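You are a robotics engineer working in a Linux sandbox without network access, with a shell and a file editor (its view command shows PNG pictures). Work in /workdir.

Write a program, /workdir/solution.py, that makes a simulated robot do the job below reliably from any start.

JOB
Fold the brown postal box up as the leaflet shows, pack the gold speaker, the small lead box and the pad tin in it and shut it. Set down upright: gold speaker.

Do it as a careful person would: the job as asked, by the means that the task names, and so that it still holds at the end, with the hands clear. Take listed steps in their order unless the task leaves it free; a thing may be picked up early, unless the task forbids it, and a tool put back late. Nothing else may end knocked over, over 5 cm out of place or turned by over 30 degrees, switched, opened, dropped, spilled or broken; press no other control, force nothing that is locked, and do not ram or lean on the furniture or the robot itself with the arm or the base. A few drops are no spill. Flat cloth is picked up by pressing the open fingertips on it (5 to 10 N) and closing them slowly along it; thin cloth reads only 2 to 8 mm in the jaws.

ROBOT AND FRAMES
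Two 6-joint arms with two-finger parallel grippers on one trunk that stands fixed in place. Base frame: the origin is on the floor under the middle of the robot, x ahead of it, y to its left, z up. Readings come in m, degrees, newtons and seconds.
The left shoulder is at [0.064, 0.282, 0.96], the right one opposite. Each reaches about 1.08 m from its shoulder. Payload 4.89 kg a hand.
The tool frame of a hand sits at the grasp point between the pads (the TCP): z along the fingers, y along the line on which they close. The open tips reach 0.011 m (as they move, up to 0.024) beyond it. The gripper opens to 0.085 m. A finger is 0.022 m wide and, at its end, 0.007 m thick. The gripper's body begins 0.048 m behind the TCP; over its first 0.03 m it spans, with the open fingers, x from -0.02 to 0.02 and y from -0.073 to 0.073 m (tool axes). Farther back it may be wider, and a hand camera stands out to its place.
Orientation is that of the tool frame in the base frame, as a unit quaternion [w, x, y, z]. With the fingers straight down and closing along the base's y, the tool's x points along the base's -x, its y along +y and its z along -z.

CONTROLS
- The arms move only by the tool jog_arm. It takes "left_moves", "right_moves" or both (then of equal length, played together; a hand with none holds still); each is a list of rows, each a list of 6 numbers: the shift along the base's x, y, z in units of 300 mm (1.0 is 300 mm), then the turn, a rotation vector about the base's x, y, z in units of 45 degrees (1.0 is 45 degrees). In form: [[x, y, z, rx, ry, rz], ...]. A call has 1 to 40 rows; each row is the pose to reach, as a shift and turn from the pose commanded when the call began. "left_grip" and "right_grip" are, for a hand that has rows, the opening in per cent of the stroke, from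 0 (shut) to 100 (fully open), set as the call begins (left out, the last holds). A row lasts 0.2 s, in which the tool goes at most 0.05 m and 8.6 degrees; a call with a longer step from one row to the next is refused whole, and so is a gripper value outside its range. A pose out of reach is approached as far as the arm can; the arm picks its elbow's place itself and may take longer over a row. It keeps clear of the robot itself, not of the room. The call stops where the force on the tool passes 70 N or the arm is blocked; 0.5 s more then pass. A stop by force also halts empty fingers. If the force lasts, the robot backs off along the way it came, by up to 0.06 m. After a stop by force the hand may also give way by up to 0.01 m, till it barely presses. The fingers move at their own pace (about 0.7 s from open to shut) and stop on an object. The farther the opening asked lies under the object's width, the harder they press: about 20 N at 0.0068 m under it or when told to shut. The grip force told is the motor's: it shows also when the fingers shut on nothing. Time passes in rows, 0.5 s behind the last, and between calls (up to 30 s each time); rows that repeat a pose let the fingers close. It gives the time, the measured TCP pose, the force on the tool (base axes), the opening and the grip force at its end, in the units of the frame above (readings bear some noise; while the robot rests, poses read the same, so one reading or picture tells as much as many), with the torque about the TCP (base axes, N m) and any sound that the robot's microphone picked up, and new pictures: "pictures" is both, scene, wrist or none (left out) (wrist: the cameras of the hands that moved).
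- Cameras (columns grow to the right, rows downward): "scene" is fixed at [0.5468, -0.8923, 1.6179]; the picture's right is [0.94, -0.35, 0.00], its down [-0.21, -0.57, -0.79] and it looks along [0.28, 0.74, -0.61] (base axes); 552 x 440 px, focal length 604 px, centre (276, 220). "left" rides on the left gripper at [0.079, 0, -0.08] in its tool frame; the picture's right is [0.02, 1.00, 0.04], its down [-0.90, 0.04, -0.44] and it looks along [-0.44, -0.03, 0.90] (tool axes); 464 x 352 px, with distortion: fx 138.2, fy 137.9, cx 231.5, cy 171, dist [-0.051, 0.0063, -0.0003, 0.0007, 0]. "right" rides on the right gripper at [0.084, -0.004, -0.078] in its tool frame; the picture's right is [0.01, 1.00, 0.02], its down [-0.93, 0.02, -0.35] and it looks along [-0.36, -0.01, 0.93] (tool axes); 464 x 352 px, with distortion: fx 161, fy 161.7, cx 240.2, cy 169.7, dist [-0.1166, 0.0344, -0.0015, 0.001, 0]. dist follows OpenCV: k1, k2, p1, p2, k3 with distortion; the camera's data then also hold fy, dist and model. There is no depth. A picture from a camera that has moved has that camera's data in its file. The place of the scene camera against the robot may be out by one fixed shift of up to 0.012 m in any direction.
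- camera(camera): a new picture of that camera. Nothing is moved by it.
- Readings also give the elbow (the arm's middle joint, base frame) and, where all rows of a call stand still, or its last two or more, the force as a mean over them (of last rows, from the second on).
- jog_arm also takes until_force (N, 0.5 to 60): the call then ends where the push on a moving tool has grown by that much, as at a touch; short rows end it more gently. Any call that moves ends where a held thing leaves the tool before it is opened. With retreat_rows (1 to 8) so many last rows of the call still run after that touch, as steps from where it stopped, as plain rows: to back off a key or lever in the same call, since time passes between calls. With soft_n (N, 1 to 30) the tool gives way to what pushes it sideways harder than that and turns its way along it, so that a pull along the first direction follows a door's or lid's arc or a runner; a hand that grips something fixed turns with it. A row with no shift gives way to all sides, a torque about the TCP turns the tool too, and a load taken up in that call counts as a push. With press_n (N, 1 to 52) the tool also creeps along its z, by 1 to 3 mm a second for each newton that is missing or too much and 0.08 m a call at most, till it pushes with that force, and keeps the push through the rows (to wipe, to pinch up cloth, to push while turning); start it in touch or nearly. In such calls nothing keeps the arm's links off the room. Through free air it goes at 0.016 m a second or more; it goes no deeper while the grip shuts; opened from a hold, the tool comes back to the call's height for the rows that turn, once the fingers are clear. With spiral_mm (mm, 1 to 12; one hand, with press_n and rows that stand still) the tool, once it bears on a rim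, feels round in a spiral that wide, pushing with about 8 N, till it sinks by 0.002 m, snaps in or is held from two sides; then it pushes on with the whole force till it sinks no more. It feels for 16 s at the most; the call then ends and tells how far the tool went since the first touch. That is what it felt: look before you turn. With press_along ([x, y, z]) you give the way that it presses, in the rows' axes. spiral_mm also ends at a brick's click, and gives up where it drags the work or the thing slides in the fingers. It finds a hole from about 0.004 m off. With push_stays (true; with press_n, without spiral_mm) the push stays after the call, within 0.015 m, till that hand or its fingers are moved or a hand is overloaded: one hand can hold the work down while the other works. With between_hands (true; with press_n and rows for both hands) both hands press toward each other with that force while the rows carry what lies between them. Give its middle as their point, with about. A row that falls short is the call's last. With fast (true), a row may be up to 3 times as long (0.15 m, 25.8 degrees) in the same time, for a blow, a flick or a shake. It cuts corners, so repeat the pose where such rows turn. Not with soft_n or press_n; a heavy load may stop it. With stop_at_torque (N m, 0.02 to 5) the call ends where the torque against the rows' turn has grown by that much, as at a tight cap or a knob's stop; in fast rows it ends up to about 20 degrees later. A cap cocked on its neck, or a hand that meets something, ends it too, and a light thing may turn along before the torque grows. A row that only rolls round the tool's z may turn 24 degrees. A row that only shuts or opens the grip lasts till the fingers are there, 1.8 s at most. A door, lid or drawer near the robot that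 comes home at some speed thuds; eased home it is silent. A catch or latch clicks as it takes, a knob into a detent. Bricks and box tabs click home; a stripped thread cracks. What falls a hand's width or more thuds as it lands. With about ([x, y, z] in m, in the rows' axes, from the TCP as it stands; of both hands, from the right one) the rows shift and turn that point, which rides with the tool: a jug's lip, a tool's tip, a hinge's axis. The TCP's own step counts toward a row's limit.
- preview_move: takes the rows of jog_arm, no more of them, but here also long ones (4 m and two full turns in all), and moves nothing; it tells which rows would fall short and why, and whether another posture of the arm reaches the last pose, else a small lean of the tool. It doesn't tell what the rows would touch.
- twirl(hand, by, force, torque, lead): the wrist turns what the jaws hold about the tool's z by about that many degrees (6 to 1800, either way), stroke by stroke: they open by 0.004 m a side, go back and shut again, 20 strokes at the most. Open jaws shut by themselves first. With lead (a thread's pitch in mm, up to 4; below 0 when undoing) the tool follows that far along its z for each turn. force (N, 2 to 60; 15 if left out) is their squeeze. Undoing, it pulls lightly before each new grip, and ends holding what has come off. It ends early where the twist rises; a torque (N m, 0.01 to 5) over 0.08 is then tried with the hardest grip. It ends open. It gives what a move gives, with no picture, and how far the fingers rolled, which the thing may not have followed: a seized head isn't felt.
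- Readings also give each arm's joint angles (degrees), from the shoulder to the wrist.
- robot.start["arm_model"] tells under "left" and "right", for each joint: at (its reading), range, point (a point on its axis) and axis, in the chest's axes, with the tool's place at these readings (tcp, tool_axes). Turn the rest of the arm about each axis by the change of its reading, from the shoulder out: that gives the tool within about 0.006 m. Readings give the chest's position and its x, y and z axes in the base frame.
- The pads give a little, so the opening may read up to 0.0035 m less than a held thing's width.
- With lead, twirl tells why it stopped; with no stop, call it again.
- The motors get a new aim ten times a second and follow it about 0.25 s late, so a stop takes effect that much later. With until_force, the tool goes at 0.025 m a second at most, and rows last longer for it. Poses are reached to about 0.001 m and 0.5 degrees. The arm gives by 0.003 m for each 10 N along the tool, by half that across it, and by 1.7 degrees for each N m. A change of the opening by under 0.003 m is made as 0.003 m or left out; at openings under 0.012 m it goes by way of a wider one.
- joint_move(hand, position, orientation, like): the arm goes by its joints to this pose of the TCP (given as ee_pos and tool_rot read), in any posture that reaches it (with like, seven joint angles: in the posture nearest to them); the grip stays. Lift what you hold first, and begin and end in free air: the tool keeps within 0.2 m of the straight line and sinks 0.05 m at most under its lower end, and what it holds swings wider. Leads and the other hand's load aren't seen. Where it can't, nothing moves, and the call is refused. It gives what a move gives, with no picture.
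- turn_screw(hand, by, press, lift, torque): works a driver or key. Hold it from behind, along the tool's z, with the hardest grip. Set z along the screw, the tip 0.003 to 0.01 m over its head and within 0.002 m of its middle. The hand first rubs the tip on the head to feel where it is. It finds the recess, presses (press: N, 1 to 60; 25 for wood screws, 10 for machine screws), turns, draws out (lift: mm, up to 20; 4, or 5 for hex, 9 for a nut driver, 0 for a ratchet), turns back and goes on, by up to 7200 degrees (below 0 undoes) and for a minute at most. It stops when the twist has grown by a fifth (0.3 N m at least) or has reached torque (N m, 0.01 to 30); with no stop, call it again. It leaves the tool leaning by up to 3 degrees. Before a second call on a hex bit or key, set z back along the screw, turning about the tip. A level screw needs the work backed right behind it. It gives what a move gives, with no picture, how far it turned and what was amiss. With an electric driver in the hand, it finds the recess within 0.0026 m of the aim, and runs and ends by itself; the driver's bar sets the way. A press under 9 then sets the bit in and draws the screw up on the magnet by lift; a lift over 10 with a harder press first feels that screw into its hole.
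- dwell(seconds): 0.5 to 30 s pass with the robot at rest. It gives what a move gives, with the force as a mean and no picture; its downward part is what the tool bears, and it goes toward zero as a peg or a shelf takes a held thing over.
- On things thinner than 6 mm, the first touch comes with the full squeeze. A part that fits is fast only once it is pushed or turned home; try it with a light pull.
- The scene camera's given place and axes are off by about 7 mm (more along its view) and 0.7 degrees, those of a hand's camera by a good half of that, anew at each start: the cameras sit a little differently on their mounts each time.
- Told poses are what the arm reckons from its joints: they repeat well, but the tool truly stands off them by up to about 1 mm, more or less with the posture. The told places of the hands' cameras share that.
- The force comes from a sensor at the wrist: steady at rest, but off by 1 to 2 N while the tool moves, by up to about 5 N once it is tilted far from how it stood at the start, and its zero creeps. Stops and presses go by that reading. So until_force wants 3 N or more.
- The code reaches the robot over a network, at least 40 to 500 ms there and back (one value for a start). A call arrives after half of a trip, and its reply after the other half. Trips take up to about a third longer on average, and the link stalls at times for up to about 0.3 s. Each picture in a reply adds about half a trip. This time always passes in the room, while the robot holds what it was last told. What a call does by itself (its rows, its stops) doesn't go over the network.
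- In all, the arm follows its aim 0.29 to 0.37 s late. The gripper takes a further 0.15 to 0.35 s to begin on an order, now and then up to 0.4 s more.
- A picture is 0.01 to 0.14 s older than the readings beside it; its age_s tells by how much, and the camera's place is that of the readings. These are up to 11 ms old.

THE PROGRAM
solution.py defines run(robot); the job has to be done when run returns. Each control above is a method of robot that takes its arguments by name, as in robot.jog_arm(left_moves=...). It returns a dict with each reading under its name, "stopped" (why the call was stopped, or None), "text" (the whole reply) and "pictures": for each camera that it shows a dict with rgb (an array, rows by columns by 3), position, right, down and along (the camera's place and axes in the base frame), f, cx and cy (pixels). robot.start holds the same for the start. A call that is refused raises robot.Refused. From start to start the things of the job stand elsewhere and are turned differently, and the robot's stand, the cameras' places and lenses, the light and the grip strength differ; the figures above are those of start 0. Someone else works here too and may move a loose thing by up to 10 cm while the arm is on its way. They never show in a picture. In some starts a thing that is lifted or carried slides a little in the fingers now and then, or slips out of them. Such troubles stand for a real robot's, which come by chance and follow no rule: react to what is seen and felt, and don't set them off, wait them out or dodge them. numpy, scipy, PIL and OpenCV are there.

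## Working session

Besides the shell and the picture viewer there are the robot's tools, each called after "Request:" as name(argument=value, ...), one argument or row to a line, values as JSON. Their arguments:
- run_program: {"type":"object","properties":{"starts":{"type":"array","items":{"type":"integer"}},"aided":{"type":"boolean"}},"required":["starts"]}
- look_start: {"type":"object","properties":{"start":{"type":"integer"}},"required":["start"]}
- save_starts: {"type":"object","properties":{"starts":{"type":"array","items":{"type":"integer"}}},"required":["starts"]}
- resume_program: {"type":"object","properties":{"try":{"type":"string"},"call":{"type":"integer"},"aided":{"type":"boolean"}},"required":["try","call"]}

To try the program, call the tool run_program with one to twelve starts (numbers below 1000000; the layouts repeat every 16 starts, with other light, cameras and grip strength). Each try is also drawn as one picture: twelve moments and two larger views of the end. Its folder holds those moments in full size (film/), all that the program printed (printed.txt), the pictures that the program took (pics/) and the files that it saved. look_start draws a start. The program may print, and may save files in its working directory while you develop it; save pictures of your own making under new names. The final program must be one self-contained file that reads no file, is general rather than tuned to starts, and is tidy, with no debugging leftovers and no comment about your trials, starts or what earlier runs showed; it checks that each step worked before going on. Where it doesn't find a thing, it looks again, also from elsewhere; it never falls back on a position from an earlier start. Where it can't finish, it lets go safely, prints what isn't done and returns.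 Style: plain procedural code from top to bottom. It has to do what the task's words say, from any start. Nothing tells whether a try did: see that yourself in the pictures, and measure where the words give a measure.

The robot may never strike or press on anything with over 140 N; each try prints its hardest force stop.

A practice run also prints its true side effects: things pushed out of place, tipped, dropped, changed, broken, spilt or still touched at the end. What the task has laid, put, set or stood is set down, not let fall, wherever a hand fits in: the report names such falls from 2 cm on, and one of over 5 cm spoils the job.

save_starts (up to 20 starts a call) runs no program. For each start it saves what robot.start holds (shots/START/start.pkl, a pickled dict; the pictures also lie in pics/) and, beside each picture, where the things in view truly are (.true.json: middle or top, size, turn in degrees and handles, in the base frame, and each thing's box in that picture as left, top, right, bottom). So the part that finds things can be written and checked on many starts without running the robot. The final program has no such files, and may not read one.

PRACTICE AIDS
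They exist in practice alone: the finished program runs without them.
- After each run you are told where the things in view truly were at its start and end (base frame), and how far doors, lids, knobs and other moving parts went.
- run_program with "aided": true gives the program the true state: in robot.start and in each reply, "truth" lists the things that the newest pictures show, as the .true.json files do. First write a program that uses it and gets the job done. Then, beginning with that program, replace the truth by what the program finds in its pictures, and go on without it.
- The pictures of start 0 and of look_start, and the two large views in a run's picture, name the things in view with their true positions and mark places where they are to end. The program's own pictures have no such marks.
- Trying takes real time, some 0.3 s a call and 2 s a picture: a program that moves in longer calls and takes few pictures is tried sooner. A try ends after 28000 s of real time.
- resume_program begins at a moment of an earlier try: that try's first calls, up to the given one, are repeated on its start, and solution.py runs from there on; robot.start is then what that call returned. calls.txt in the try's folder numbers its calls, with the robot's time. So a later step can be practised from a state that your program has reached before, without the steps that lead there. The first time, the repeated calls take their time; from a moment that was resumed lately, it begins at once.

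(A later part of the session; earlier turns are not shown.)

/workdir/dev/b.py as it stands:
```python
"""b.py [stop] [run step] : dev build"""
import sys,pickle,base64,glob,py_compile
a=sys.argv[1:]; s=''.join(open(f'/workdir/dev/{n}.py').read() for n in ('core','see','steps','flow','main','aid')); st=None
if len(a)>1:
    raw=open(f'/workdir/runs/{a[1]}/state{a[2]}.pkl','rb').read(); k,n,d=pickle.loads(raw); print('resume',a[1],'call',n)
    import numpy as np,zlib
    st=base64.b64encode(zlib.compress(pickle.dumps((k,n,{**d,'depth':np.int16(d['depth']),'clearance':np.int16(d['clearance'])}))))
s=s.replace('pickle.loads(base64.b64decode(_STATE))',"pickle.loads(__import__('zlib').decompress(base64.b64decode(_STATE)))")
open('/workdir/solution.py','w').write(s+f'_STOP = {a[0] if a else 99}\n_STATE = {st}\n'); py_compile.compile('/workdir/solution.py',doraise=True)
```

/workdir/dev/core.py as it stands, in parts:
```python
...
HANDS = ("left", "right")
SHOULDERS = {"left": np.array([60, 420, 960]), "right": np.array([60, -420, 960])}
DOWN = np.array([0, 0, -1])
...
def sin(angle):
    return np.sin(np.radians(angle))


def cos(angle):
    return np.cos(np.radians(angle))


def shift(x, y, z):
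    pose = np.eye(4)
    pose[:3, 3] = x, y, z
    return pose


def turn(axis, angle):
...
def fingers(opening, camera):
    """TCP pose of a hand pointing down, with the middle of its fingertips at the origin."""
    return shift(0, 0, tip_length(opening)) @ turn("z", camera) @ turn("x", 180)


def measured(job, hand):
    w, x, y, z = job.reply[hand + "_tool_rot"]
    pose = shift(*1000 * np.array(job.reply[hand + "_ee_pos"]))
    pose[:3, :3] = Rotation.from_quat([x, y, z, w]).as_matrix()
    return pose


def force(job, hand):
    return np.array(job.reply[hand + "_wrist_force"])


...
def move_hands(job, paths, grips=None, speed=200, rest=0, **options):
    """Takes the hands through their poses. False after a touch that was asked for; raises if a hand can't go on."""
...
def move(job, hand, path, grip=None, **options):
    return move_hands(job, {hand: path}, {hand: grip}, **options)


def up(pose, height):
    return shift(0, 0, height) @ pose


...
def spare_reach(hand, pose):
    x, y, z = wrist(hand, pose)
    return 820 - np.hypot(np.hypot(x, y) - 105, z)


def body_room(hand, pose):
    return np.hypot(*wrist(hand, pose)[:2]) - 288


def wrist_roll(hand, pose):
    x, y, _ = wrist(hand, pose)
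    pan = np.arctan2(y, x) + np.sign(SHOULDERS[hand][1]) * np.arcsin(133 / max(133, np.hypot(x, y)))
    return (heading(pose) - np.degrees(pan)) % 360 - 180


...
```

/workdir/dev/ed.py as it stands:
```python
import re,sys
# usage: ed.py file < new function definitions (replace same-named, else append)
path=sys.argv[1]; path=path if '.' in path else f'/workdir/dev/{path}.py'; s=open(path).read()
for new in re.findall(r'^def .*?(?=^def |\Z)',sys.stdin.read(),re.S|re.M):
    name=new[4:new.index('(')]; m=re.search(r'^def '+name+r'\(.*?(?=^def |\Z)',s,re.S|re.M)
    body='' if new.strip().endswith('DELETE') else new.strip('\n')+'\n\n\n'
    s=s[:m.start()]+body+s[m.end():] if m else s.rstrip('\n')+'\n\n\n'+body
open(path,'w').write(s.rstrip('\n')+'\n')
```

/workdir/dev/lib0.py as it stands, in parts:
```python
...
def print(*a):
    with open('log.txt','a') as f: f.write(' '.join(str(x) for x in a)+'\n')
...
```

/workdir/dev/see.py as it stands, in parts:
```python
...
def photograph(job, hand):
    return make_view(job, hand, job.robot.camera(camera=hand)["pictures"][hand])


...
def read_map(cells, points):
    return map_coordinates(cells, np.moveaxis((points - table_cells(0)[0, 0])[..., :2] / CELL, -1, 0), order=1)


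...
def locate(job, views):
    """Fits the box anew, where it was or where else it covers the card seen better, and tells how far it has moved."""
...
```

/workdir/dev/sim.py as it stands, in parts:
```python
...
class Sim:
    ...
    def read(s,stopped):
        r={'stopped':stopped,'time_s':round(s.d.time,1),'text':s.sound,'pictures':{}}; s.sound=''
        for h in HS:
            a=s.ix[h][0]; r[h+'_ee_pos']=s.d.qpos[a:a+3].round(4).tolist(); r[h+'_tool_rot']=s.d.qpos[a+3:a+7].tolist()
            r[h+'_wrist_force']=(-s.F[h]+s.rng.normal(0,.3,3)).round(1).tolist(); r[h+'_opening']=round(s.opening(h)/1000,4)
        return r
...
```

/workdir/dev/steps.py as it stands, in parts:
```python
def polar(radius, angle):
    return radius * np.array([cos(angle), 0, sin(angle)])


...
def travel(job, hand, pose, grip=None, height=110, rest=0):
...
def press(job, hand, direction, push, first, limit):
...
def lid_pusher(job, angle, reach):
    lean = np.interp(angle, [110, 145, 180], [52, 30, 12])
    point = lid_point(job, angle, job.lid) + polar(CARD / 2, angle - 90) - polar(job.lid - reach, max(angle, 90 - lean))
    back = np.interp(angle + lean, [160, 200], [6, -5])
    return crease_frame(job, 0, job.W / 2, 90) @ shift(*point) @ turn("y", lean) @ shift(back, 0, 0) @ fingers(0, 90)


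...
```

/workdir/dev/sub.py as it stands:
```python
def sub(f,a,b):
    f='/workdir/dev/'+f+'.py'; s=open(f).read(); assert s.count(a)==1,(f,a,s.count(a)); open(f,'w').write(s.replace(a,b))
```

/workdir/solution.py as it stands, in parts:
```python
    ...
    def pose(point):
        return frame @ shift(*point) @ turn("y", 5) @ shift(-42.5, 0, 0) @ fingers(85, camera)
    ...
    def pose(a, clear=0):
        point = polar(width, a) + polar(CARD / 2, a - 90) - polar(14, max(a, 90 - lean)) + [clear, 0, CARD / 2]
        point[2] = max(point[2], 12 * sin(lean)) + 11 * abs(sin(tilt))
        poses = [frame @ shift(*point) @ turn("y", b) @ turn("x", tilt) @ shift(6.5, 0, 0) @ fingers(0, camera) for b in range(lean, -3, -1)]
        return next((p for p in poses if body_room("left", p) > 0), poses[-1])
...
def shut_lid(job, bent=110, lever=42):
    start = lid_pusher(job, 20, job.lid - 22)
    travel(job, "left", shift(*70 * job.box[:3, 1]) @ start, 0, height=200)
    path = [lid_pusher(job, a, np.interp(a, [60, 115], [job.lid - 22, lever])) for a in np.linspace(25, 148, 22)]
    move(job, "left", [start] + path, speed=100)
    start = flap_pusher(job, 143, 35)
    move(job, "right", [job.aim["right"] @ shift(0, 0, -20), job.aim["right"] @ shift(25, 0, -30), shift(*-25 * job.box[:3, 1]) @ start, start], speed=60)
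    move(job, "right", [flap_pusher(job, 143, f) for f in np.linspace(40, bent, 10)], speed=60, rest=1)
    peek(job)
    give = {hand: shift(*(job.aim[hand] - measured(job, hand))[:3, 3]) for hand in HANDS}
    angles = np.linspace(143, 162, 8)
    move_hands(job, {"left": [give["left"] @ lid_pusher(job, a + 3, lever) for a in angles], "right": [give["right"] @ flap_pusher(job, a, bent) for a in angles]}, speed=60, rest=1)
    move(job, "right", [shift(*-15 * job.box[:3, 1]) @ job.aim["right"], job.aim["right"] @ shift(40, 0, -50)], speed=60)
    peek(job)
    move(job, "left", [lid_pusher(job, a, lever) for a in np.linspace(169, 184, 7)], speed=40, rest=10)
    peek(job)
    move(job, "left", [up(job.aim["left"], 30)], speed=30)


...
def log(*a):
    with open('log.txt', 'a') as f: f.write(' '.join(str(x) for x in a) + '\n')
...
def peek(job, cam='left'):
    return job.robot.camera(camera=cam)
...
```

View /workdir/tmp/a.png

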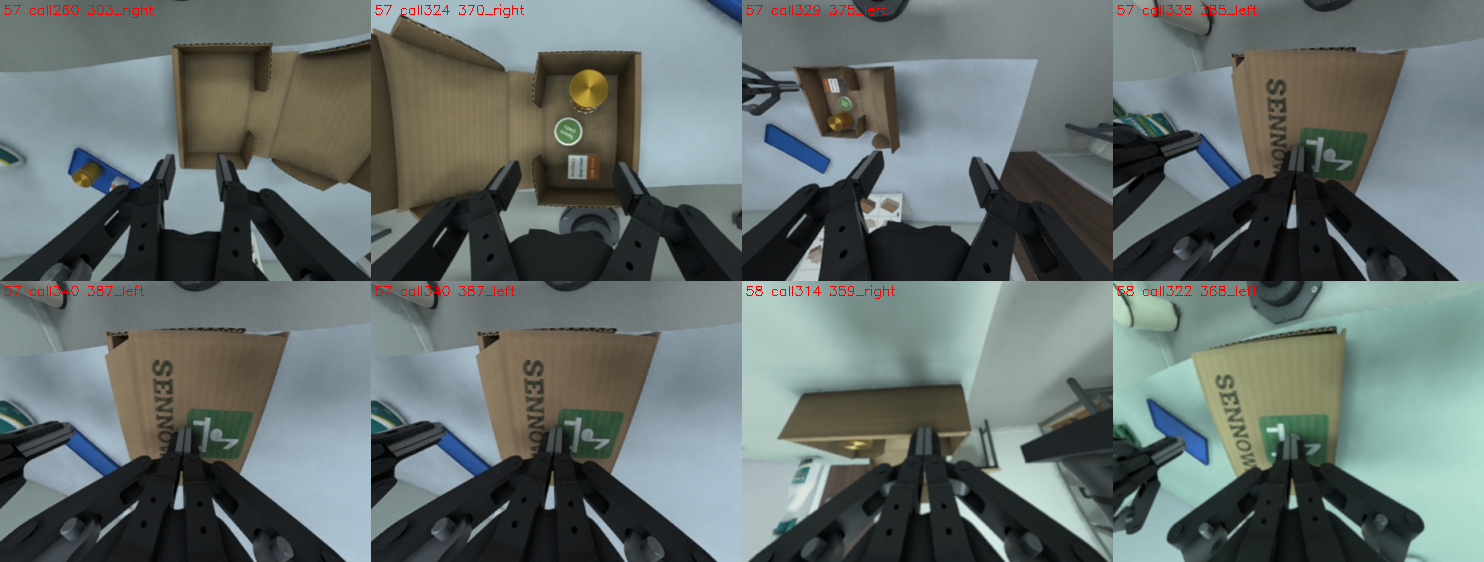

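```bash
cd /workdir && grep -n "^5[0-3] " runs/043_start53/log.txt | cut -c1-150; cat dev/core.py > solution.py && cat >> solution.py <<'E'


def transform(pose, points):
    return np.asarray(points) @ pose[:3, :3].T + pose[:3, 3]
def run(robot):
    job = SimpleNamespace(robot=robot, reply=robot.start, sounds="", picked_at=None)
    job.aim = {h: measured(job, h) for h in HANDS}
    p0 = job.aim['left']; print(p0.round(3)); head = np.degrees(np.arctan2(p0[1, 0], p0[0, 0]))
    base = shift(*transform(p0, [0, 0, 24])) @ shift(-20, 0, -4) @ turn('z', head)
    for name, gap, lean in ('flat', 0, np.eye(4)), ('x3', 0, turn('x', 3)), ('x-5', 0, turn('x', -5)), ('y3', 0, turn('y', 3)), ('flat o5', 5, np.eye(4)), ('x4 o5', 5, turn('x', 4)), ('flat', 0, np.eye(4)):
        p = base @ lean @ fingers(gap, 0); p = up(p, np.abs(p[2, :2]) @ [11, 5.3 + gap / 2]); out = []
        move(job, 'left', [up(p, 6)], gap, rest=5)
        for kind in 'press', 'press', 'slide', 'slide', 'slide':
            way = [(k, k / 2, z) for k in range(5) for z in (3, -1.5, -1.5, -2, -2, -1)] if kind == 'press' else [(x, y, -1.2) for x, y in [(0, 0), (-12, -12), (10, 10), (-8, 5), (8, -10), (-5, -5), (0, 0)] * 2]
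            try:
                move(job, 'left', [shift(*w) @ p for w in way], speed=50, rest=2); out.append('%.0f' % force(job, 'left')[2])
            except RuntimeError as e:
                out.append('STOP' + re.search(r'at (\d+) N', str(e))[1])
        print(name, out)
E
```

```text
72:50 photograph None
73:51 photograph None
77:52 drag 100.0 L R
78:53 press 101.4 L e[0,0,2] stopped in row 3 (left hand): the force on the tool passed its limit at 73 N (the readings are from after the stop); the 
```

Request:
resume_program(
  try="043_start53",
  call=52,
)

```text
start 53: the program ran to its end; ended at 291 s after 42 calls; force stops 17, the hardest at 126 N; side effects: none; picture: runs/044_start53/film.png
truly, at the start (base frame, m): brown postal box middle [0.449, 0.295, 0.733], turned -7.0 degrees; gold speaker middle [0.37, -0.054, 0.76], turned 20.0 degrees; brown postal box inside top [0.449, 0.296, 0.734], turned -7.0 degrees; small lead box middle [0.472, -0.065, 0.75], turned 177.0 degrees; pad tin middle [0.534, -0.055, 0.748], turned -69.0 degrees; spray bottle middle [0.886, -0.078, 0.866], turned -83.0 degrees; order tray middle [0.463, -0.051, 0.737], turned 84.0 degrees; brown postal box right lid wing middle [0.589, 0.473, 0.733], turned to 0.0 degrees (shut 90.0, open 0.0); brown postal box lid flap middle [0.482, 0.571, 0.733], turned to -0.0 degrees (shut 90.0, open 0.0); brown postal box lid middle [0.472, 0.484, 0.733], turned to -0.0 degrees (shut 90.0, open 0.0); brown postal box right back ear middle [0.59, 0.37, 0.733], turned to 0.0 degrees (shut 90.0, open 0.0); brown postal box back wall middle [0.461, 0.392, 0.733], turned to -0.0 degrees (shut 90.0, open 0.0); brown postal box left lid wing middle [0.355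, 0.501, 0.733], turned to 0.0 degrees (shut 90.0, open 0.0); postal box leaflet middle [0.835, 0.329, 0.864], turned -89.0 degrees; brown postal box right side middle [0.579, 0.279, 0.733], turned to -0.0 degrees (shut 90.0, open 0.0); brown postal box right front ear middle [0.568, 0.187, 0.733], turned to -0.0 degrees (shut 90.0, open 0.0)
truly, at the end (base frame, m): brown postal box middle [0.499, 0.306, 0.733], turned -1.0 degrees; gold speaker middle [0.37, -0.054, 0.76], turned 20.0 degrees; brown postal box inside top [0.499, 0.308, 0.735], turned -1.0 degrees; small lead box middle [0.472, -0.065, 0.75], turned 177.0 degrees; pad tin middle [0.534, -0.055, 0.748], turned -69.0 degrees; brown postal box right front ear middle [0.629, 0.212, 0.733], turned to 0.0 degrees (shut 90.0, open 0.0); brown postal box left lid wing middle [0.384, 0.501, 0.733], turned to 0.0 degrees (shut 90.0, open 0.0); brown postal box left back ear middle [0.369, 0.4, 0.733], turned to 0.0 degrees (shut 90.0, open 0.0); brown postal box wall top middle [0.497, 0.173, 0.733], turned to -0.0 degrees (shut 90.0, open 0.0); brown postal box inner wall middle [0.497, 0.138, 0.733], turned to 0.0 degrees (shut 90.0, open 0.0); brown postal box front wall middle [0.498, 0.208, 0.733], turned to 0.0 degrees (shut 90.0, open 0.0); brown postal box right side middle [0.631, 0.304, 0.733], turned to 0.0 degrees (shut 90.0, open 0.0); brown postal box left side middle [0.368, 0.308, 0.733], turned to 0.0 degrees (shut 90.0, open 0.0); brown postal box lid middle [0.502, 0.497, 0.733], turned to -0.0 degrees (shut 90.0, open 0.0); brown postal box back wall middle [0.501, 0.404, 0.733], turned to -0.0 degrees (shut 90.0, open 0.0); brown postal box lid flap middle [0.503, 0.584, 0.733], turned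 to 0.0 degrees (shut 90.0, open 0.0)
truly, parts that move: brown postal box right lid wing turns from 90 (shut) to 0 (open) degrees: 0 at the start, 0 to 0 on the way, 0 at the end; brown postal box lid flap turns from 90 (shut) to 0 (open) degrees: -0 at the start, -0 to -0 on the way, 0 at the end; brown postal box lid turns from 90 (shut) to 0 (open) degrees: -0 at the start, -0 to -0 on the way, -0 at the end; brown postal box right back ear turns from 90 (shut) to 0 (open) degrees: 0 at the start, 0 to 0.1 on the way, 0.1 at the end; brown postal box back wall turns from 90 (shut) to 0 (open) degrees: -0 at the start, -0 to -0 on the way, -0 at the end; brown postal box left lid wing turns from 90 (shut) to 0 (open) degrees: 0 at the start, 0 to 0 on the way, 0 at the end; brown postal box right side turns from 90 (shut) to 0 (open) degrees: -0 at the start, -0 to -0 on the way, 0 at the end; brown postal box right front ear turns from 90 (shut) to 0 (open) degrees: -0 at the start, -0 to -0 on the way, 0 at the end
[[-2.300e-02 -1.000e+00 -0.000e+00  3.555e+02]
 [-1.000e+00  2.300e-02 -3.000e-03  4.533e+02]
 [ 3.000e-03 -0.000e+00 -1.000e+00  7.587e+02]
 [ 0.000e+00  0.000e+00  0.000e+00  1.000e+00]]
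flat ['STOP70', '10', 'STOP81', 'STOP106', 'STOP94']
x3 ['7', '7', 'STOP104', 'STOP90', 'STOP126']
x-5 ['8', '8', '12', '12', '9']
y3 ['11', '11', 'STOP89', '10', 'STOP70']
flat o5 ['10', '10', 'STOP89', 'STOP70', 'STOP70']
x4 o5 ['7', '10', 'STOP96', 'STOP70', '12']
flat ['11', '11', 'STOP102', 'STOP70', 'STOP113']
```

```bash
cd /workdir && python3 - <<'E'
s=open('solution.py').read()
a=s.index("    for name, gap, lean in"); b=s.index("        move(job, 'left', [up(p, 6)]")
s=s[:a]+'''    table = base
    for name, gap, lean in ('x8', 0, turn('x', 8)), ('x-8', 0, turn('x', -8)), ('x5', 0, turn('x', 5)), ('x8y10', 0, turn('x', 8) @ turn('y', 10)), ('open5', 85, turn('x', 5)), ('open-5', 85, turn('x', -5)), ('open8', 85, turn('x', 8)), ('x8', 0, turn('x', 8)), ('x-8', 0, turn('x', -8)), ('card', 0, np.eye(4)):
        base = shift(150, -100, 3) @ table if name == 'card' else shift(10, 0, 0) @ table
        s = np.sign(lean[2, 1])
        p = base @ lean @ shift(0, s * gap / 2, 0) @ fingers(gap, 0); p = up(p, np.abs(p[2, :2]) @ [11, 5.3]); out = []
        move(job, 'left', [up(job.aim['left'], 25), up(p, 25)]); move(job, 'left', [up(p, 25)], gap, rest=5)
'''+s[b:]
s=s.replace("'press', 'press', 'slide', 'slide', 'slide':","['press'] * 5 if name == 'card' else ['press'] + ['slide'] * 4:").replace("(x, y, -1.2)","(x * .7, y * .7, -1.5)")
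open('solution.py','w').write(s)
E
```

```text
(no output)
```

Request:
resume_program(
  try="043_start53",
  call=52,
)

```text
start 53: the program ran to its end; ended at 377 s after 80 calls; force stops 26, the hardest at 154 N; side effects: post box is still touched; picture: runs/045_start53/film.png
truly, at the start (base frame, m): brown postal box middle [0.449, 0.295, 0.733], turned -7.0 degrees; gold speaker middle [0.37, -0.054, 0.76], turned 20.0 degrees; brown postal box inside top [0.449, 0.296, 0.734], turned -7.0 degrees; small lead box middle [0.472, -0.065, 0.75], turned 177.0 degrees; pad tin middle [0.534, -0.055, 0.748], turned -69.0 degrees; spray bottle middle [0.886, -0.078, 0.866], turned -83.0 degrees; order tray middle [0.463, -0.051, 0.737], turned 84.0 degrees; brown postal box right lid wing middle [0.589, 0.473, 0.733], turned to 0.0 degrees (shut 90.0, open 0.0); brown postal box lid flap middle [0.482, 0.571, 0.733], turned to -0.0 degrees (shut 90.0, open 0.0); brown postal box lid middle [0.472, 0.484, 0.733], turned to -0.0 degrees (shut 90.0, open 0.0); brown postal box right back ear middle [0.59, 0.37, 0.733], turned to 0.0 degrees (shut 90.0, open 0.0); brown postal box back wall middle [0.461, 0.392, 0.733], turned to -0.0 degrees (shut 90.0, open 0.0); brown postal box left lid wing middle [0.355, 0.501, 0.733], turned to 0.0 degrees (shut 90.0, open 0.0); postal box leaflet middle [0.835, 0.329, 0.864], turned -89.0 degrees; brown postal box right side middle [0.579, 0.279, 0.733], turned to -0.0 degrees (shut 90.0, open 0.0); brown postal box right front ear middle [0.568, 0.187, 0.733], turned to -0.0 degrees (shut 90.0, open 0.0)
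truly, at the end (base frame, m): brown postal box middle [0.5, 0.306, 0.733], turned -1.0 degrees; gold speaker middle [0.37, -0.054, 0.76], turned 20.0 degrees; brown postal box inside top [0.5, 0.308, 0.734], turned -1.0 degrees; brown postal box back wall middle [0.501, 0.404, 0.733], turned to 0.0 degrees (shut 90.0, open 0.0); brown postal box right front ear middle [0.63, 0.212, 0.733], turned to 0.0 degrees (shut 90.0, open 0.0); brown postal box wall top middle [0.498, 0.173, 0.733], turned to -0.0 degrees (shut 90.0, open 0.0); brown postal box inner wall middle [0.497, 0.138, 0.733], turned to 0.0 degrees (shut 90.0, open 0.0); brown postal box front wall middle [0.498, 0.208, 0.733], turned to 0.0 degrees (shut 90.0, open 0.0); brown postal box left back ear middle [0.37, 0.4, 0.733], turned to 0.0 degrees (shut 90.0, open 0.0); brown postal box left side middle [0.368, 0.308, 0.733], turned to 0.0 degrees (shut 90.0, open 0.0); brown postal box lid middle [0.503, 0.497, 0.733], turned to -0.0 degrees (shut 90.0, open 0.0); brown postal box right side middle [0.631, 0.304, 0.733], turned to 0.0 degrees (shut 90.0, open 0.0); brown postal box right back ear middle [0.632, 0.396, 0.733], turned to 0.1 degrees (shut 90.0, open 0.0); brown postal box left lid wing middle [0.384, 0.502, 0.733], turned to 0.0 degrees (shut 90.0, open 0.0); brown postal box left front ear middle [0.367, 0.216, 0.733], turned to 0.1 degrees (shut 90.0, open 0.0); brown postal box right lid wing middle [0.621, 0.498, 0.733], turned to 0.0 degrees (shut 90.0, open 0.0)
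truly, parts that move: brown postal box right lid wing turns from 90 (shut) to 0 (open) degrees: 0 at the start, 0 to 0 on the way, 0 at the end; brown postal box lid flap turns from 90 (shut) to 0 (open) degrees: -0 at the start, -0 to -0 on the way, 0 at the end; brown postal box lid turns from 90 (shut) to 0 (open) degrees: -0 at the start, -0 to -0 on the way, -0 at the end; brown postal box right back ear turns from 90 (shut) to 0 (open) degrees: 0 at the start, 0 to 0.1 on the way, 0.1 at the end; brown postal box back wall turns from 90 (shut) to 0 (open) degrees: -0 at the start, -0 to -0 on the way, 0 at the end; brown postal box left lid wing turns from 90 (shut) to 0 (open) degrees: 0 at the start, 0 to 0 on the way, 0 at the end; brown postal box right side turns from 90 (shut) to 0 (open) degrees: -0 at the start, -0 to -0 on the way, 0 at the end; brown postal box right front ear turns from 90 (shut) to 0 (open) degrees: -0 at the start, -0 to -0 on the way, 0 at the end
[[-2.300e-02 -1.000e+00 -0.000e+00  3.555e+02]
 [-1.000e+00  2.300e-02 -3.000e-03  4.533e+02]
 [ 3.000e-03 -0.000e+00 -1.000e+00  7.587e+02]
 [ 0.000e+00  0.000e+00  0.000e+00  1.000e+00]]
x8 ['STOP72', 'STOP96', 'STOP81', 'STOP82', 'STOP144']
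x-8 ['11', 'STOP70', 'STOP70', '8', '8']
x5 ['STOP70', 'STOP92', 'STOP134', 'STOP96', 'STOP154']
x8y10 ['STOP102', 'STOP113', 'STOP127', 'STOP118', 'STOP86']
open5 ['4', '4', '3', '4', '4']
open-5 ['7', '8', '8', '6', '8']
open8 ['6', '4', '5', '4', '4']
x8 ['STOP100', 'STOP124', 'STOP87', 'STOP92', 'STOP104']
x-8 ['7', 'STOP78', 'STOP75', 'STOP78', 'STOP82']
card ['6', '6', '6', '7', '6']
```

```bash
cd /workdir; for s in 48 57 58 50; do python3 dev/l.py 043_start$s 6 6 s | cut -c1-400 | tail -n +3; done; python3 dev/l.py 043_start53 2 2 s; python3 dev/l.py 043_start60 8 10 | cut -c1-300; python3 dev/l.py 043_start57 6 6 | grep press | cut -c1-200
```

```text
== 6 fold the lid's wings and flap call 264 #F 38 [] 76,82,85,70,85,78,90,90,90,16,35,28,1 #S 0.44 #F 24 [] 76,82,89,70,85,83,90,90,90,15,25,5,-8 #F 111 [] 76,82,92,71,85,81,90,90,90,9,21,20,-0 #S 0.39 #d2 #R (wing, -1) 100 #R (wing, 1) 100 #R flap 55
== 6 fold the lid's wings and flap call 197 #F 45 [] 75,82,81,72,85,74,90,90,90,16,35,26,2 #S 0.59 #F 23 [] 76,82,89,72,85,80,90,90,90,22,19,11,4 #F 107 [] 76,82,88,72,85,79,90,90,90,10,21,19,-3 #S 0.50 #d2 #R (wing, -1) 100 #R (wing, 1) 100 #R flap 55
== 6 fold the lid's wings and flap call 185 #F 57 [] 76,81,84,78,84,84,90,90,90,14,32,28,5 #S 0.54 #F 16 [] 77,81,82,77,84,94,90,90,90,16,30,3,1 #F 138 [] 77,81,91,78,84,84,90,90,90,9,26,24,-3 #S 0.45 #d3 #R (wing, -1) 105 #R (wing, 1) 100 #R flap 55
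== 6 fold the lid's wings and flap call 187 #F 112 [] 79,81,90,82,81,89,90,90,90,18,35,34,0 #S 0.51 #F 26 [] 81,81,89,82,81,89,85,90,90,19,36,3,4 #F 171 [] 81,81,89,83,81,89,90,90,90,19,35,34,-1 #S 0.45 #d2 #R (wing, -1) 100 #R (wing, 1) 100 #R flap 55

##### 043_start53
== 2 raise the sides call 81 #F 248 [] #S 0.89 #d1 #R (side, -1) 0 #R (side, -1) 90 #R (side, 1) 85

##### 043_start60
== 8 pack the gold speaker call 259 #I G [582. -42. 734.] #I B [487. -28. 734.] #I T [431. -65. 734.] #I G [583. -42. 734.]
266 pick 559.8 R; R [0,0,3] o48.0g26 #F 281 [] 84,81,90,85,81,90,89,92,90,51,34,-1,95,96 #S 0.82 #d0
272 set_down 571.1 R [0,0,-2] e[-1,0,-2]
273 press 572.4 R; R; R [-1,0,4] e[0,0,2]
276 set_down 576.6 R o56.4; R
278 place 579.6 R o85.2 #I G [588. 294. 734.]
== 9 pack the small lead box call 279 #I G None #I B [483. -28. 734.] #I T [434. -65. 734.] #I B [484. -27. 734.]
286 pick 591.4 R; R o37.2; R o35.6g3; R o35.2g13 #F 225 [] 84,81,90,85,81,90,89,95,90,50,33,0,96,98 #S 0.82 #d0
294 set_down 606.7 R
295 press 607.9 R; R [-1,0,3]
297 set_down 610.9 R o43.6; R
299 place 613.8 R o85.2 #I B [488. 301. 734.]
== 10 pack the pad tin call 300 #I G None #I B None #I T [431. -65. 734.] #I T [434. -65. 734.]
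307 pick 625.9 R; R o0.0; R o64.8
310 let_go 632.9 L o84.8 R o79.6
311 stand_back 634.6 L R; L e[0,0,-2] o84.8 R e[0,0,-2] o85.2 #F 342 [] 84,86,90,85,85,90,89,95,90,50,33,-0,96,96 #S 0.84 #d1
== 10 pack the pad tin call 314 AGAIN #I G None #I B None #I T [523. -22. 734.] #I T [522. -23. 734.]
321 pick 649.9 R; R o42.8g26 #F 224 [] 84,86,90,86,85,90,89,96,90,50,34,-0,96,97 #S 0.77 #d0
327 set_down 661.0 R
328 press 662.3 R; R [-1,0,3]; R [-1,0,5]
331 set_down 666.5 R o51.6; R
333 place 669.5 R o85.2 #I T [538. 320. 734.]
203 press 419.8 R [-6,-4,21] e[0,0,10]; R [-8,-6,29] e[0,0,16]
208 press 428.6 L; L
211 press 432.4 L; L [-7,0,0] e[-3,0,1]
222 press 456.5 L [0,0,3] e[-1,0,3]
224 press 459.1 L [5,-1,0] e[1,-1,2]; L [8,-3,0] e[2,-1,3]
235 press 485.4 L [0,-1,5] e[0,-1,2]
237 press 487.9 L; L [1,4,1]; L [1,7,0] e[0,2,1]
```

```bash
cd /workdir; python3 dev/l.py 043_start53 2 2 | cut -c1-200 | sed -n 4,14p; python3 dev/ed.py flow <<'E'
def sliding_tip(job, hand, x, y, motions):
    """Pose of the open hand with one pad on the table against the card's edge, as upright as the motions allow."""
    outward = np.sign(x)
    for lean in sorted(range(-20, 21, 5), key=abs):
        frame = job.box @ shift(x, y, 11 * abs(sin(lean)) - 1) @ turn("x", lean) @ turn("y", 4 * outward)
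        tip = min((frame @ shift(-42.5 * outward, 0, 0) @ fingers(85, camera) for camera in (90, 270)),
                  key=lambda pose: max(abs(wrist_roll(hand, moved)) for moved in motions @ pose))
        if all(spare_reach(hand, moved) > 5 and body_room(hand, moved) > 10 for moved in motions @ tip):
            break
    return tip, abs(lean)


def drag(job, path):
    """Sets a finger of each hand into a notch of the flat box and slides it between them along the path."""
    motions = [pose @ np.linalg.inv(path[0]) for pose in path]
    options = []
    for side in -1, 1:
        notches = [(side * (job.L / 2 + 82 - job.H), job.W / 2 + 70, side * 22, 9),
                   (-side * (job.L / 2 + 1), -job.W / 2 - 0.31 * job.L - 9.5, -side * 10, -10)]
        for order in notches, notches[::-1]:
            tips, outward, score = {}, {}, 0
            for hand, (x, y, dx, dy) in zip(HANDS, order):
                tips[hand], lean = sliding_tip(job, hand, x, y, motions)
                outward[hand] = shift(*job.box[:3, :2] @ [dx, dy])
                track = (motions @ job.box @ shift(x, y, 0))[:, :3, 3]
                overhang = np.maximum(0, 22 - read_map(job.depth, track))
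                score += np.sign(SHOULDERS[hand][1]) * track[:, 1] - 10 * overhang - 10 * lean
            options.append((score.min(), tips, outward))
    _, tips, outward = max(options, key=lambda option: option[0])
    move_hands(job, {hand: [up(outward[hand] @ tips[hand], z) for z in (120, 80)] for hand in HANDS}, rest=2)
    if locate(job, [photograph(job, hand) for hand in HANDS]) < 8:
        move_hands(job, {hand: [outward[hand] @ tips[hand]] for hand in HANDS}, speed=60, rest=1)
        move_hands(job, {hand: motions @ tips[hand] for hand in HANDS}, speed=70, rest=1)
        move_hands(job, {hand: [up(motions[-1] @ outward[hand] @ tips[hand], 8)] for hand in HANDS}, speed=60)
        job.box = motions[-1] @ job.box
E
python3 dev/ed.py steps <<'E'
def lift_edge(job, hand, frame, camera, width, angle, flat=True, shrink=0):
    """Pushes one pad of the open hand against a panel's edge and swings it up; a flat panel is first felt for."""
    def pose(point):
        return frame @ shift(*point) @ turn("y", 5) @ shift(-42.5, 0, 0) @ fingers(85, camera)
    if flat:
        for bearing in 2.5, 4, 6:
            travel(job, hand, pose([width + 10, 0, 6]), 85, rest=2)
            level, free = pose([0, 0, 0]), force(job, hand)
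            if press(job, hand, DOWN, 4, 8.5, 11):
                level = up(job.aim[hand], ((force(job, hand) - free)[2] - bearing) / 2.5)
            move(job, hand, [pose([width + 9, 0, (level - pose([0, 0, 0]))[2, 3]])], speed=30, rest=1)
            if press(job, hand, -frame[:3, 0], 7, 11, 21):
                break
        else:
            return False
        radius = width + (job.aim[hand] - pose([width, 0, 0]))[:3, 3] @ frame[:3, 0]
    else:
        radius = width - 3
        move(job, hand, [pose([width + 12, 0, 20]), pose([width + 8, 0, 1]), pose([radius, 0, 1])], speed=60)
    move(job, hand, [pose(polar(radius - shrink * min(1, a / 25), a)) for a in np.linspace(4, angle, 11)], speed=60, rest=2)
    move(job, hand, [pose(polar(width + 14, a)) for a in np.linspace(angle, 35, 3)], speed=100)
    return True
E
grep -h -A9 "lift_edge" runs/04[03]_*/log.txt | awk '{print $2}' | tr '\n' ' ' | grep -oE "lift_edge (press )+" | awk '{print NF-1}' | sort | uniq -c;  for s in 48 58; do python3 dev/l.py 043_start$s 2 6 | grep -E "press.*;.*;" | cut -c1-250; done
```

```text
83 hold_down 155.3 R
84 press 157.2 R [-4,-3,16] e[-1,0,9]; R [-7,-5,28] e[-1,0,15]
86 hold_down 159.8 R [-1,4,27] e[2,2,15] #F 248 [] #S 0.89 #d1
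89 press 166.7 L [-1,-1,5] e[-1,0,2]
90 lift_edge 168.0 L [0,0,2]
91 press 169.7 L [-5,2,6]
92 lift_edge 173.2 L; L
95 push_over 183.8 L; L #R (side, -1) 0
101 press 196.2 L [-2,0,8] e[0,1,2]
102 lift_edge 197.5 L [0,0,3]
103 press 199.2 L [-4,0,0]; L [-9,0,1] e[-2,1,0]
     15 1
     71 2
     16 3
      2 4
      1 5
      1 7
      2 8
      1 9
249 press 474.5 L [-1,3,2]; L [-1,6,1] e[-1,2,0]; L [-1,8,1] e[-1,3,0]
304 press 591.5 L [-1,2,2]; L [0,4,3]; L [-1,9,3] e[0,3,1]
```

```bash
cd /workdir && python3 - <<'E'
import sys; sys.path.insert(0,'dev')
from sub import sub
sub('steps','7, 11, 21)','7, 11, 22)')
sub('steps','point[2] = max(point[2], 12 * sin(lean)) +','point[2] = max(point[2], 12 * sin(lean) + 3 * cos(a)) +')
sub('steps','''    lift_edge(job, "right", frame @ shift(H + 3, 0, 0), 90, H + 3, 47, shrink=1)
    lift_edge(job, "right", frame, 90, 2 * H + 6, 70, preload=0, shrink=5)
''','''    if not lift_edge(job, "right", frame @ shift(H + 3, 0, 0), 90, H + 3, 47, shrink=1):
        return False
    lift_edge(job, "right", frame, 90, 2 * H + 6, 70, flat=False, shrink=5)
''')
sub('steps','''    lift_edge(job, "left", frame @ shift(span, 0, 0), 90, job.flap, 60, shrink=1)
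''','''    if job.folds.get("flap", 0) < 8 and not lift_edge(job, "left", frame @ shift(span, 0, 0), 90, job.flap, 60, shrink=1):
        return False
    job.folds["flap"] = 16
''')
sub('flow','''    job.folds["flap"] = 16
''','')
sub('flow','''        if now < 12:
            lift_edge(job, "left", frame, camera, width, 55)
''','''        if now < 12 and not lift_edge(job, "left", frame, camera, width, 55):
            return False
''')
sub('steps','''    path = [lid_pusher(job, a, np.interp(a, [60, 115], [job.lid - 22, lever])) for a in np.linspace(25, 148, 22)]
''','''    path = [lid_pusher(job, a, np.interp(a, [55, 80, 88, 104, 148], [job.lid - 22, 14, 12, 32, lever])) for a in range(25, 149, 3)]
''')
E
python3 dev/b.py 11 043_start57 11; python3 dev/lint.py
```

```text
resume 043_start57 call 324
unused: ['run', '_wrap', '_item']
shadows tip_length ['opening']
shadows fingers ['opening']
shadows top_patterns ['distance']
unused local _item {'view'}
```

Request:
resume_program(
  try="043_start57",
  call=324,
  aided=true,
)

```text
start 57: the program ran to its end; ended at 652 s after 0 calls; force stops 0; side effects: none; picture: runs/046_start57/film.png
truly, at the start (base frame, m): brown postal box middle [0.786, 0.165, 0.739], turned -10.0 degrees; gold speaker middle [0.879, -0.179, 0.767], turned -98.0 degrees; brown postal box inside top [0.786, 0.166, 0.741], turned -10.0 degrees; small lead box middle [0.933, -0.116, 0.757], turned -118.0 degrees; pad tin middle [0.983, -0.053, 0.753], turned 111.0 degrees; brown postal box left side middle [0.66, 0.186, 0.739], turned to -0.0 degrees (shut 90.0, open 0.0); brown postal box left front ear middle [0.645, 0.095, 0.739], turned to -0.0 degrees (shut 90.0, open 0.0); brown postal box left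 back ear middle [0.676, 0.276, 0.739], turned to 0.0 degrees (shut 90.0, open 0.0); spray bottle middle [0.828, -0.432, 0.873], turned -143.0 degrees; brown postal box front wall middle [0.77, 0.071, 0.739], turned to -0.0 degrees (shut 90.0, open 0.0); brown postal box left lid wing middle [0.704, 0.369, 0.739], turned to 0.0 degrees (shut 90.0, open 0.0); brown postal box wall top middle [0.765, 0.039, 0.739], turned to 0.0 degrees (shut 90.0, open 0.0); brown postal box back wall middle [0.802, 0.258, 0.739], turned to -0.0 degrees (shut 90.0, open 0.0); brown postal box inner wall middle [0.759, 0.007, 0.739], turned to 0.0 degrees (shut 90.0, open 0.0); brown postal box lid middle [0.817, 0.347, 0.739], turned to -0.0 degrees (shut 90.0, open 0.0); order tray middle [0.939, -0.14, 0.744], turned 142.0 degrees
truly, at the end (base frame, m): brown postal box middle [0.726, 0.137, 0.739], turned 0.0 degrees; gold speaker middle [0.781, 0.134, 0.767], turned -108.0 degrees; brown postal box inside top [0.726, 0.139, 0.741], turned 0.0 degrees; small lead box middle [0.673, 0.137, 0.756], turned -1.0 degrees; pad tin middle [0.726, 0.161, 0.752], turned 62.0 degrees; brown postal box left back ear middle [0.656, 0.203, 0.769], turned to 81.0 degrees (shut 90.0, open 0.0); brown postal box left side middle [0.627, 0.137, 0.769], turned to 88.9 degrees (shut 90.0, open 0.0); brown postal box wall top middle [0.726, 0.075, 0.798], turned to 81.5 degrees (shut 90.0, open 0.0); brown postal box left front ear middle [0.657, 0.074, 0.769], turned to 89.6 degrees (shut 90.0, open 0.0); brown postal box inner wall middle [0.726, 0.078, 0.77], turned to 97.8 degrees (shut 90.0, open 0.0); brown postal box front wall middle [0.726, 0.071, 0.769], turned to 89.6 degrees (shut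 90.0, open 0.0); brown postal box back wall middle [0.726, 0.23, 0.75], turned to 22.4 degrees (shut 90.0, open 0.0); brown postal box left lid wing middle [0.634, 0.29, 0.819], turned to 95.9 degrees (shut 90.0, open 0.0); brown postal box right back ear middle [0.795, 0.204, 0.769], turned to 81.1 degrees (shut 90.0, open 0.0); brown postal box lid middle [0.725, 0.302, 0.801], turned to 18.6 degrees (shut 90.0, open 0.0); brown postal box lid flap middle [0.725, 0.347, 0.866], turned to 50.9 degrees (shut 90.0, open 0.0)
truly, parts that move: brown postal box left side turns from 90 (shut) to 0 (open) degrees: -0 at the start, -0 to 158.1 on the way, 88.9 at the end; brown postal box left front ear turns from 90 (shut) to 0 (open) degrees: -0 at the start, -68.9 to 152.1 on the way, 89.6 at the end; brown postal box left back ear turns from 90 (shut) to 0 (open) degrees: 0 at the start, -68.5 to 152.9 on the way, 81 at the end; brown postal box front wall turns from 90 (shut) to 0 (open) degrees: -0 at the start, -1.2 to 90.7 on the way, 89.6 at the end; brown postal box left lid wing turns from 90 (shut) to 0 (open) degrees: 0 at the start, 0 to 172 on the way, 95.9 at the end; brown postal box wall top turns from 90 (shut) to 0 (open) degrees: 0 at the start, -0.1 to 91.9 on the way, 81.5 at the end; brown postal box back wall turns from 90 (shut) to 0 (open) degrees: -0 at the start, -0.9 to 22.6 on the way, 22.4 at the end; brown postal box inner wall turns from 90 (shut) to 0 (open) degrees: 0 at the start, 0 to 122.1 on the way, 97.8 at the end
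```

```bash
cd /workdir && python3 dev/b.py 99 043_start57 11
```

```text
resume 043_start57 call 324
```

Request:
resume_program(
  try="043_start57",
  call=324,
  aided=true,
)

```text
start 57: the program ran to its end; ended at 748 s after 48 calls; force stops 0; side effects: none; picture: runs/047_start57/film.png
truly, at the start (base frame, m): brown postal box middle [0.786, 0.165, 0.739], turned -10.0 degrees; gold speaker middle [0.879, -0.179, 0.767], turned -98.0 degrees; brown postal box inside top [0.786, 0.166, 0.741], turned -10.0 degrees; small lead box middle [0.933, -0.116, 0.757], turned -118.0 degrees; pad tin middle [0.983, -0.053, 0.753], turned 111.0 degrees; brown postal box left side middle [0.66, 0.186, 0.739], turned to -0.0 degrees (shut 90.0, open 0.0); brown postal box left front ear middle [0.645, 0.095, 0.739], turned to -0.0 degrees (shut 90.0, open 0.0); brown postal box left back ear middle [0.676, 0.276, 0.739], turned to 0.0 degrees (shut 90.0, open 0.0); spray bottle middle [0.828, -0.432, 0.873], turned -143.0 degrees; brown postal box front wall middle [0.77, 0.071, 0.739], turned to -0.0 degrees (shut 90.0, open 0.0); brown postal box left lid wing middle [0.704, 0.369, 0.739], turned to 0.0 degrees (shut 90.0, open 0.0); brown postal box wall top middle [0.765, 0.039, 0.739], turned to 0.0 degrees (shut 90.0, open 0.0); brown postal box back wall middle [0.802, 0.258, 0.739], turned to -0.0 degrees (shut 90.0, open 0.0); brown postal box inner wall middle [0.759, 0.007, 0.739], turned to 0.0 degrees (shut 90.0, open 0.0); brown postal box lid middle [0.817, 0.347, 0.739], turned to -0.0 degrees (shut 90.0, open 0.0); order tray middle [0.939, -0.14, 0.744], turned 142.0 degrees
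truly, at the end (base frame, m): brown postal box wall top middle [0.726, 0.076, 0.798], turned to 81.3 degrees (shut 90.0, open 0.0); brown postal box front wall middle [0.726, 0.073, 0.769], turned to 89.6 degrees (shut 90.0, open 0.0); brown postal box inner wall middle [0.726, 0.08, 0.77], turned to 97.9 degrees (shut 90.0, open 0.0); brown postal box lid flap middle [0.726, 0.084, 0.768], turned to 85.4 degrees (shut 90.0, open 0.0); brown postal box lid middle [0.726, 0.145, 0.795], turned to 94.4 degrees (shut 90.0, open 0.0); brown postal box back wall middle [0.727, 0.205, 0.769], turned to 88.0 degrees (shut 90.0, open 0.0); brown postal box right side middle [0.824, 0.138, 0.769], turned to 91.3 degrees (shut 90.0, open 0.0); brown postal box left lid wing middle [0.637, 0.144, 0.774], turned to 100.5 degrees (shut 90.0, open 0.0); brown postal box left side middle [0.629, 0.139, 0.769], turned to 91.3 degrees (shut 90.0, open 0.0); order tray middle [0.939, -0.14, 0.744], turned 141.0 degrees
truly, parts that move: brown postal box left side turns from 90 (shut) to 0 (open) degrees: -0 at the start, -0 to 91.3 on the way, 91.3 at the end; brown postal box left front ear turns from 90 (shut) to 0 (open) degrees: -0 at the start, -0 to 89.6 on the way, 89.6 at the end; brown postal box left back ear turns from 90 (shut) to 0 (open) degrees: 0 at the start, 0 to 136.5 on the way, 89.5 at the end; brown postal box front wall turns from 90 (shut) to 0 (open) degrees: -0 at the start, -0 to 90.1 on the way, 89.6 at the end; brown postal box left lid wing turns from 90 (shut) to 0 (open) degrees: 0 at the start, 0 to 172 on the way, 100.5 at the end; brown postal box wall top turns from 90 (shut) to 0 (open) degrees: 0 at the start, 0 to 81.5 on the way, 81.3 at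 the end; brown postal box back wall turns from 90 (shut) to 0 (open) degrees: -0 at the start, -0 to 89.6 on the way, 88 at the end; brown postal box inner wall turns from 90 (shut) to 0 (open) degrees: 0 at the start, 0 to 97.9 on the way, 97.9 at the end
```

```bash
cd /workdir && python3 dev/l.py 047 h | cut -c1-900 | head -12
```

```text
##### 047_start57
== 11 shut the lid call 324
327 press 659.1 R [-5,-1,15] e[1,0,6] > [-0,-0,-1,0.4] nfe90 t81 f90 i98 ns89 nbe81 flap51 rs89 b22 rbe81 nw96 #F 210 [-1,2,-1,0.0] 89,85,92,71,84,89,87,91,90,52,22,19,95,98 #S 0.76 #d3
332 shut_lid 673.4 L [0,3,2] e[-1,2,2] r [-4,-3,14]; L [-1,4,2] e[-1,1,2] r [-4,-1,14]; R; l [-2,3,2] R [-1,-4,1] > [-1,2,-1,0.0] flap105 l62 b85 nw145 rw145 nbe129 rbe128 ns91; L [0,5,5] e[0,1,3] R [-1,-3,8] e[1,-1,3]; l [0,3,5] R > l81 nw165 rw165 flap93 nbe115 rbe114; L [-2,3,14] e[1,0,7] > l88 nw172 rw172 flap91; L
343 stand_back 693.9 L R; L o85.1 R e[1,0,-2] o84.9 > [-1,3,-1,0.0] l51 flap58 rw102 nw102 b47 rs91 rbe88 nbe88 #R lid 25
347 let_go 699.4 L o85.1 R o84.9
348 stand_back 700.3 L R; L o85.1 R o84.9 #F 118 [0,1,-1,0.4] 89,86,92,83,86,91,89,91,90,58,47,51,102,102 #S 0.52 #F 117 [0,1,-1,0.4] 89,85,92,83,86,91,89,91,90,58,47,51,102,102 #d3
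== 11 shut the lid call 351 AGAIN
353 press 708.4 R [-5,-1,17] e[1,0,6] > [0,-0,-1,0.4] #F 105 [-1,2,-1,-0.4] 89,87,94,83,86,85,86,67,90,59,48,51,101,92 #S 0.82 #d3
358 shut_lid 723.9 L [-1,4,2] e[0,2,1] r [-3,-1,14]; L [-2,3,2] e[0,1,2] r [-3,-3,15]; R; R [-2,-4,2] > [-1,3,-1,-0.4] flap103 l66 b84; L [2,0,1] R [-2,-4,8] e[1,0,2]; R e[1,0,-2] > [-1,1,-1,-0.4] l80 b87 flap95 nbe90 rbe90 nw100 rw100; L [1,1,4] > l93 b90 flap87; L
369 stand_back 744.4 L R; L o85.1 R e[0,0,-2] o85.1 > flap85 b88 #R lid 90 #R back 90
```

```bash
cd /workdir && python3 dev/b.py 99 043_start57 11 && python3 - <<'E'
s=open('solution.py').read()
s=s.replace('''    move(job, "left", [start] + path, speed=100)
''','''    move(job, "left", [start] + path[:12], speed=100)
    for k in range(12, len(path), 3):
        move(job, "left", path[k:k + 3], speed=100); log('# angle', 25 + 3 * (k + 2)); peek(job, "right"); peek(job, "scene")
    raise SystemExit
''')
open('solution.py','w').write(s)
E
```

```text
resume 043_start57 call 324
```

Request:
resume_program(
  try="043_start57",
  call=324,
  aided=true,
)

```text
start 57: the program ran to its end; ended at 684 s after 38 calls; force stops 0; side effects: post box front is still touched; post box roll is still touched; post box lid is still touched; picture: runs/048_start57/film.png
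truly, at the start (base frame, m): brown postal box middle [0.786, 0.165, 0.739], turned -10.0 degrees; gold speaker middle [0.879, -0.179, 0.767], turned -98.0 degrees; brown postal box inside top [0.786, 0.166, 0.741], turned -10.0 degrees; small lead box middle [0.933, -0.116, 0.757], turned -118.0 degrees; pad tin middle [0.983, -0.053, 0.753], turned 111.0 degrees; brown postal box left side middle [0.66, 0.186, 0.739], turned to -0.0 degrees (shut 90.0, open 0.0); brown postal box left front ear middle [0.645, 0.095, 0.739], turned to -0.0 degrees (shut 90.0, open 0.0); brown postal box left back ear middle [0.676, 0.276, 0.739], turned to 0.0 degrees (shut 90.0, open 0.0); spray bottle middle [0.828, -0.432, 0.873], turned -143.0 degrees; brown postal box front wall middle [0.77, 0.071, 0.739], turned to -0.0 degrees (shut 90.0, open 0.0); brown postal box left lid wing middle [0.704, 0.369, 0.739], turned to 0.0 degrees (shut 90.0, open 0.0); brown postal box wall top middle [0.765, 0.039, 0.739], turned to 0.0 degrees (shut 90.0, open 0.0); brown postal box back wall middle [0.802, 0.258, 0.739], turned to -0.0 degrees (shut 90.0, open 0.0); brown postal box inner wall middle [0.759, 0.007, 0.739], turned to 0.0 degrees (shut 90.0, open 0.0); brown postal box lid middle [0.817, 0.347, 0.739], turned to -0.0 degrees (shut 90.0, open 0.0); order tray middle [0.939, -0.14, 0.744], turned 142.0 degrees
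truly, at the end (base frame, m): brown postal box middle [0.726, 0.137, 0.739], turned 0.0 degrees; gold speaker middle [0.781, 0.134, 0.767], turned -108.0 degrees; brown postal box inside top [0.726, 0.139, 0.741], turned 0.0 degrees; small lead box middle [0.673, 0.137, 0.756], turned -1.0 degrees; pad tin middle [0.726, 0.161, 0.752], turned 62.0 degrees; brown postal box lid middle [0.726, 0.152, 0.832], turned to 55.0 degrees (shut 90.0, open 0.0); brown postal box left front ear middle [0.657, 0.075, 0.769], turned to 90.0 degrees (shut 90.0, open 0.0); brown postal box wall top middle [0.726, 0.075, 0.798], turned to 81.4 degrees (shut 90.0, open 0.0); brown postal box lid flap middle [0.726, 0.079, 0.859], turned to 50.7 degrees (shut 90.0, open 0.0); brown postal box front wall middle [0.726, 0.071, 0.769], turned to 89.6 degrees (shut 90.0, open 0.0); brown postal box inner wall middle [0.726, 0.078, 0.77], turned to 97.8 degrees (shut 90.0, open 0.0); brown postal box back wall middle [0.726, 0.202, 0.769], turned to 90.4 degrees (shut 90.0, open 0.0); brown postal box left lid wing middle [0.635, 0.137, 0.816], turned to 95.8 degrees (shut 90.0, open 0.0); brown postal box left back ear middle [0.657, 0.199, 0.769], turned to 90.0 degrees (shut 90.0, open 0.0); brown postal box right back ear middle [0.795, 0.199, 0.769], turned to 90.0 degrees (shut 90.0, open 0.0); brown postal box left side middle [0.627, 0.137, 0.769], turned to 88.7 degrees (shut 90.0, open 0.0)
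truly, parts that move: brown postal box left side turns from 90 (shut) to 0 (open) degrees: -0 at the start, -0 to 88.9 on the way, 88.7 at the end; brown postal box left front ear turns from 90 (shut) to 0 (open) degrees: -0 at the start, -0 to 90 on the way, 90 at the end; brown postal box left back ear turns from 90 (shut) to 0 (open) degrees: 0 at the start, 0 to 90 on the way, 90 at the end; brown postal box front wall turns from 90 (shut) to 0 (open) degrees: -0 at the start, -0 to 89.6 on the way, 89.6 at the end; brown postal box left lid wing turns from 90 (shut) to 0 (open) degrees: 0 at the start, 0 to 95.9 on the way, 95.8 at the end; brown postal box wall top turns from 90 (shut) to 0 (open) degrees: 0 at the start, 0 to 81.5 on the way, 81.4 at the end; brown postal box back wall turns from 90 (shut) to 0 (open) degrees: -0 at the start, -0 to 90.4 on the way, 90.4 at the end; brown postal box inner wall turns from 90 (shut) to 0 (open) degrees: 0 at the start, 0 to 97.8 on the way, 97.8 at the end
```

```bash
cd /workdir && python3 dev/l.py 048 | tail -1 | sed 's/; /\n/g' | cut -c1-200
```

```text
332 shut_lid 668.6 L
L #angle 67 > [-1,2,-1,0.0] l58 rw96 b33 nbe83
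L e[0,0,2] #angle 76 > l44 b58 nbe87
L [-1,0,3] e[-1,0,2] #angle 85 > b74 rbe88
L #angle 94 > l37 b80 nbe89
L #angle 103
L #angle 112 > b83
L #angle 121 > b86
L e[-1,0,2] #angle 130 > l39 b89 rbe90
L e[-1,0,2] #angle 139 > l46
L [0,2,0] #angle 148 > l55
```

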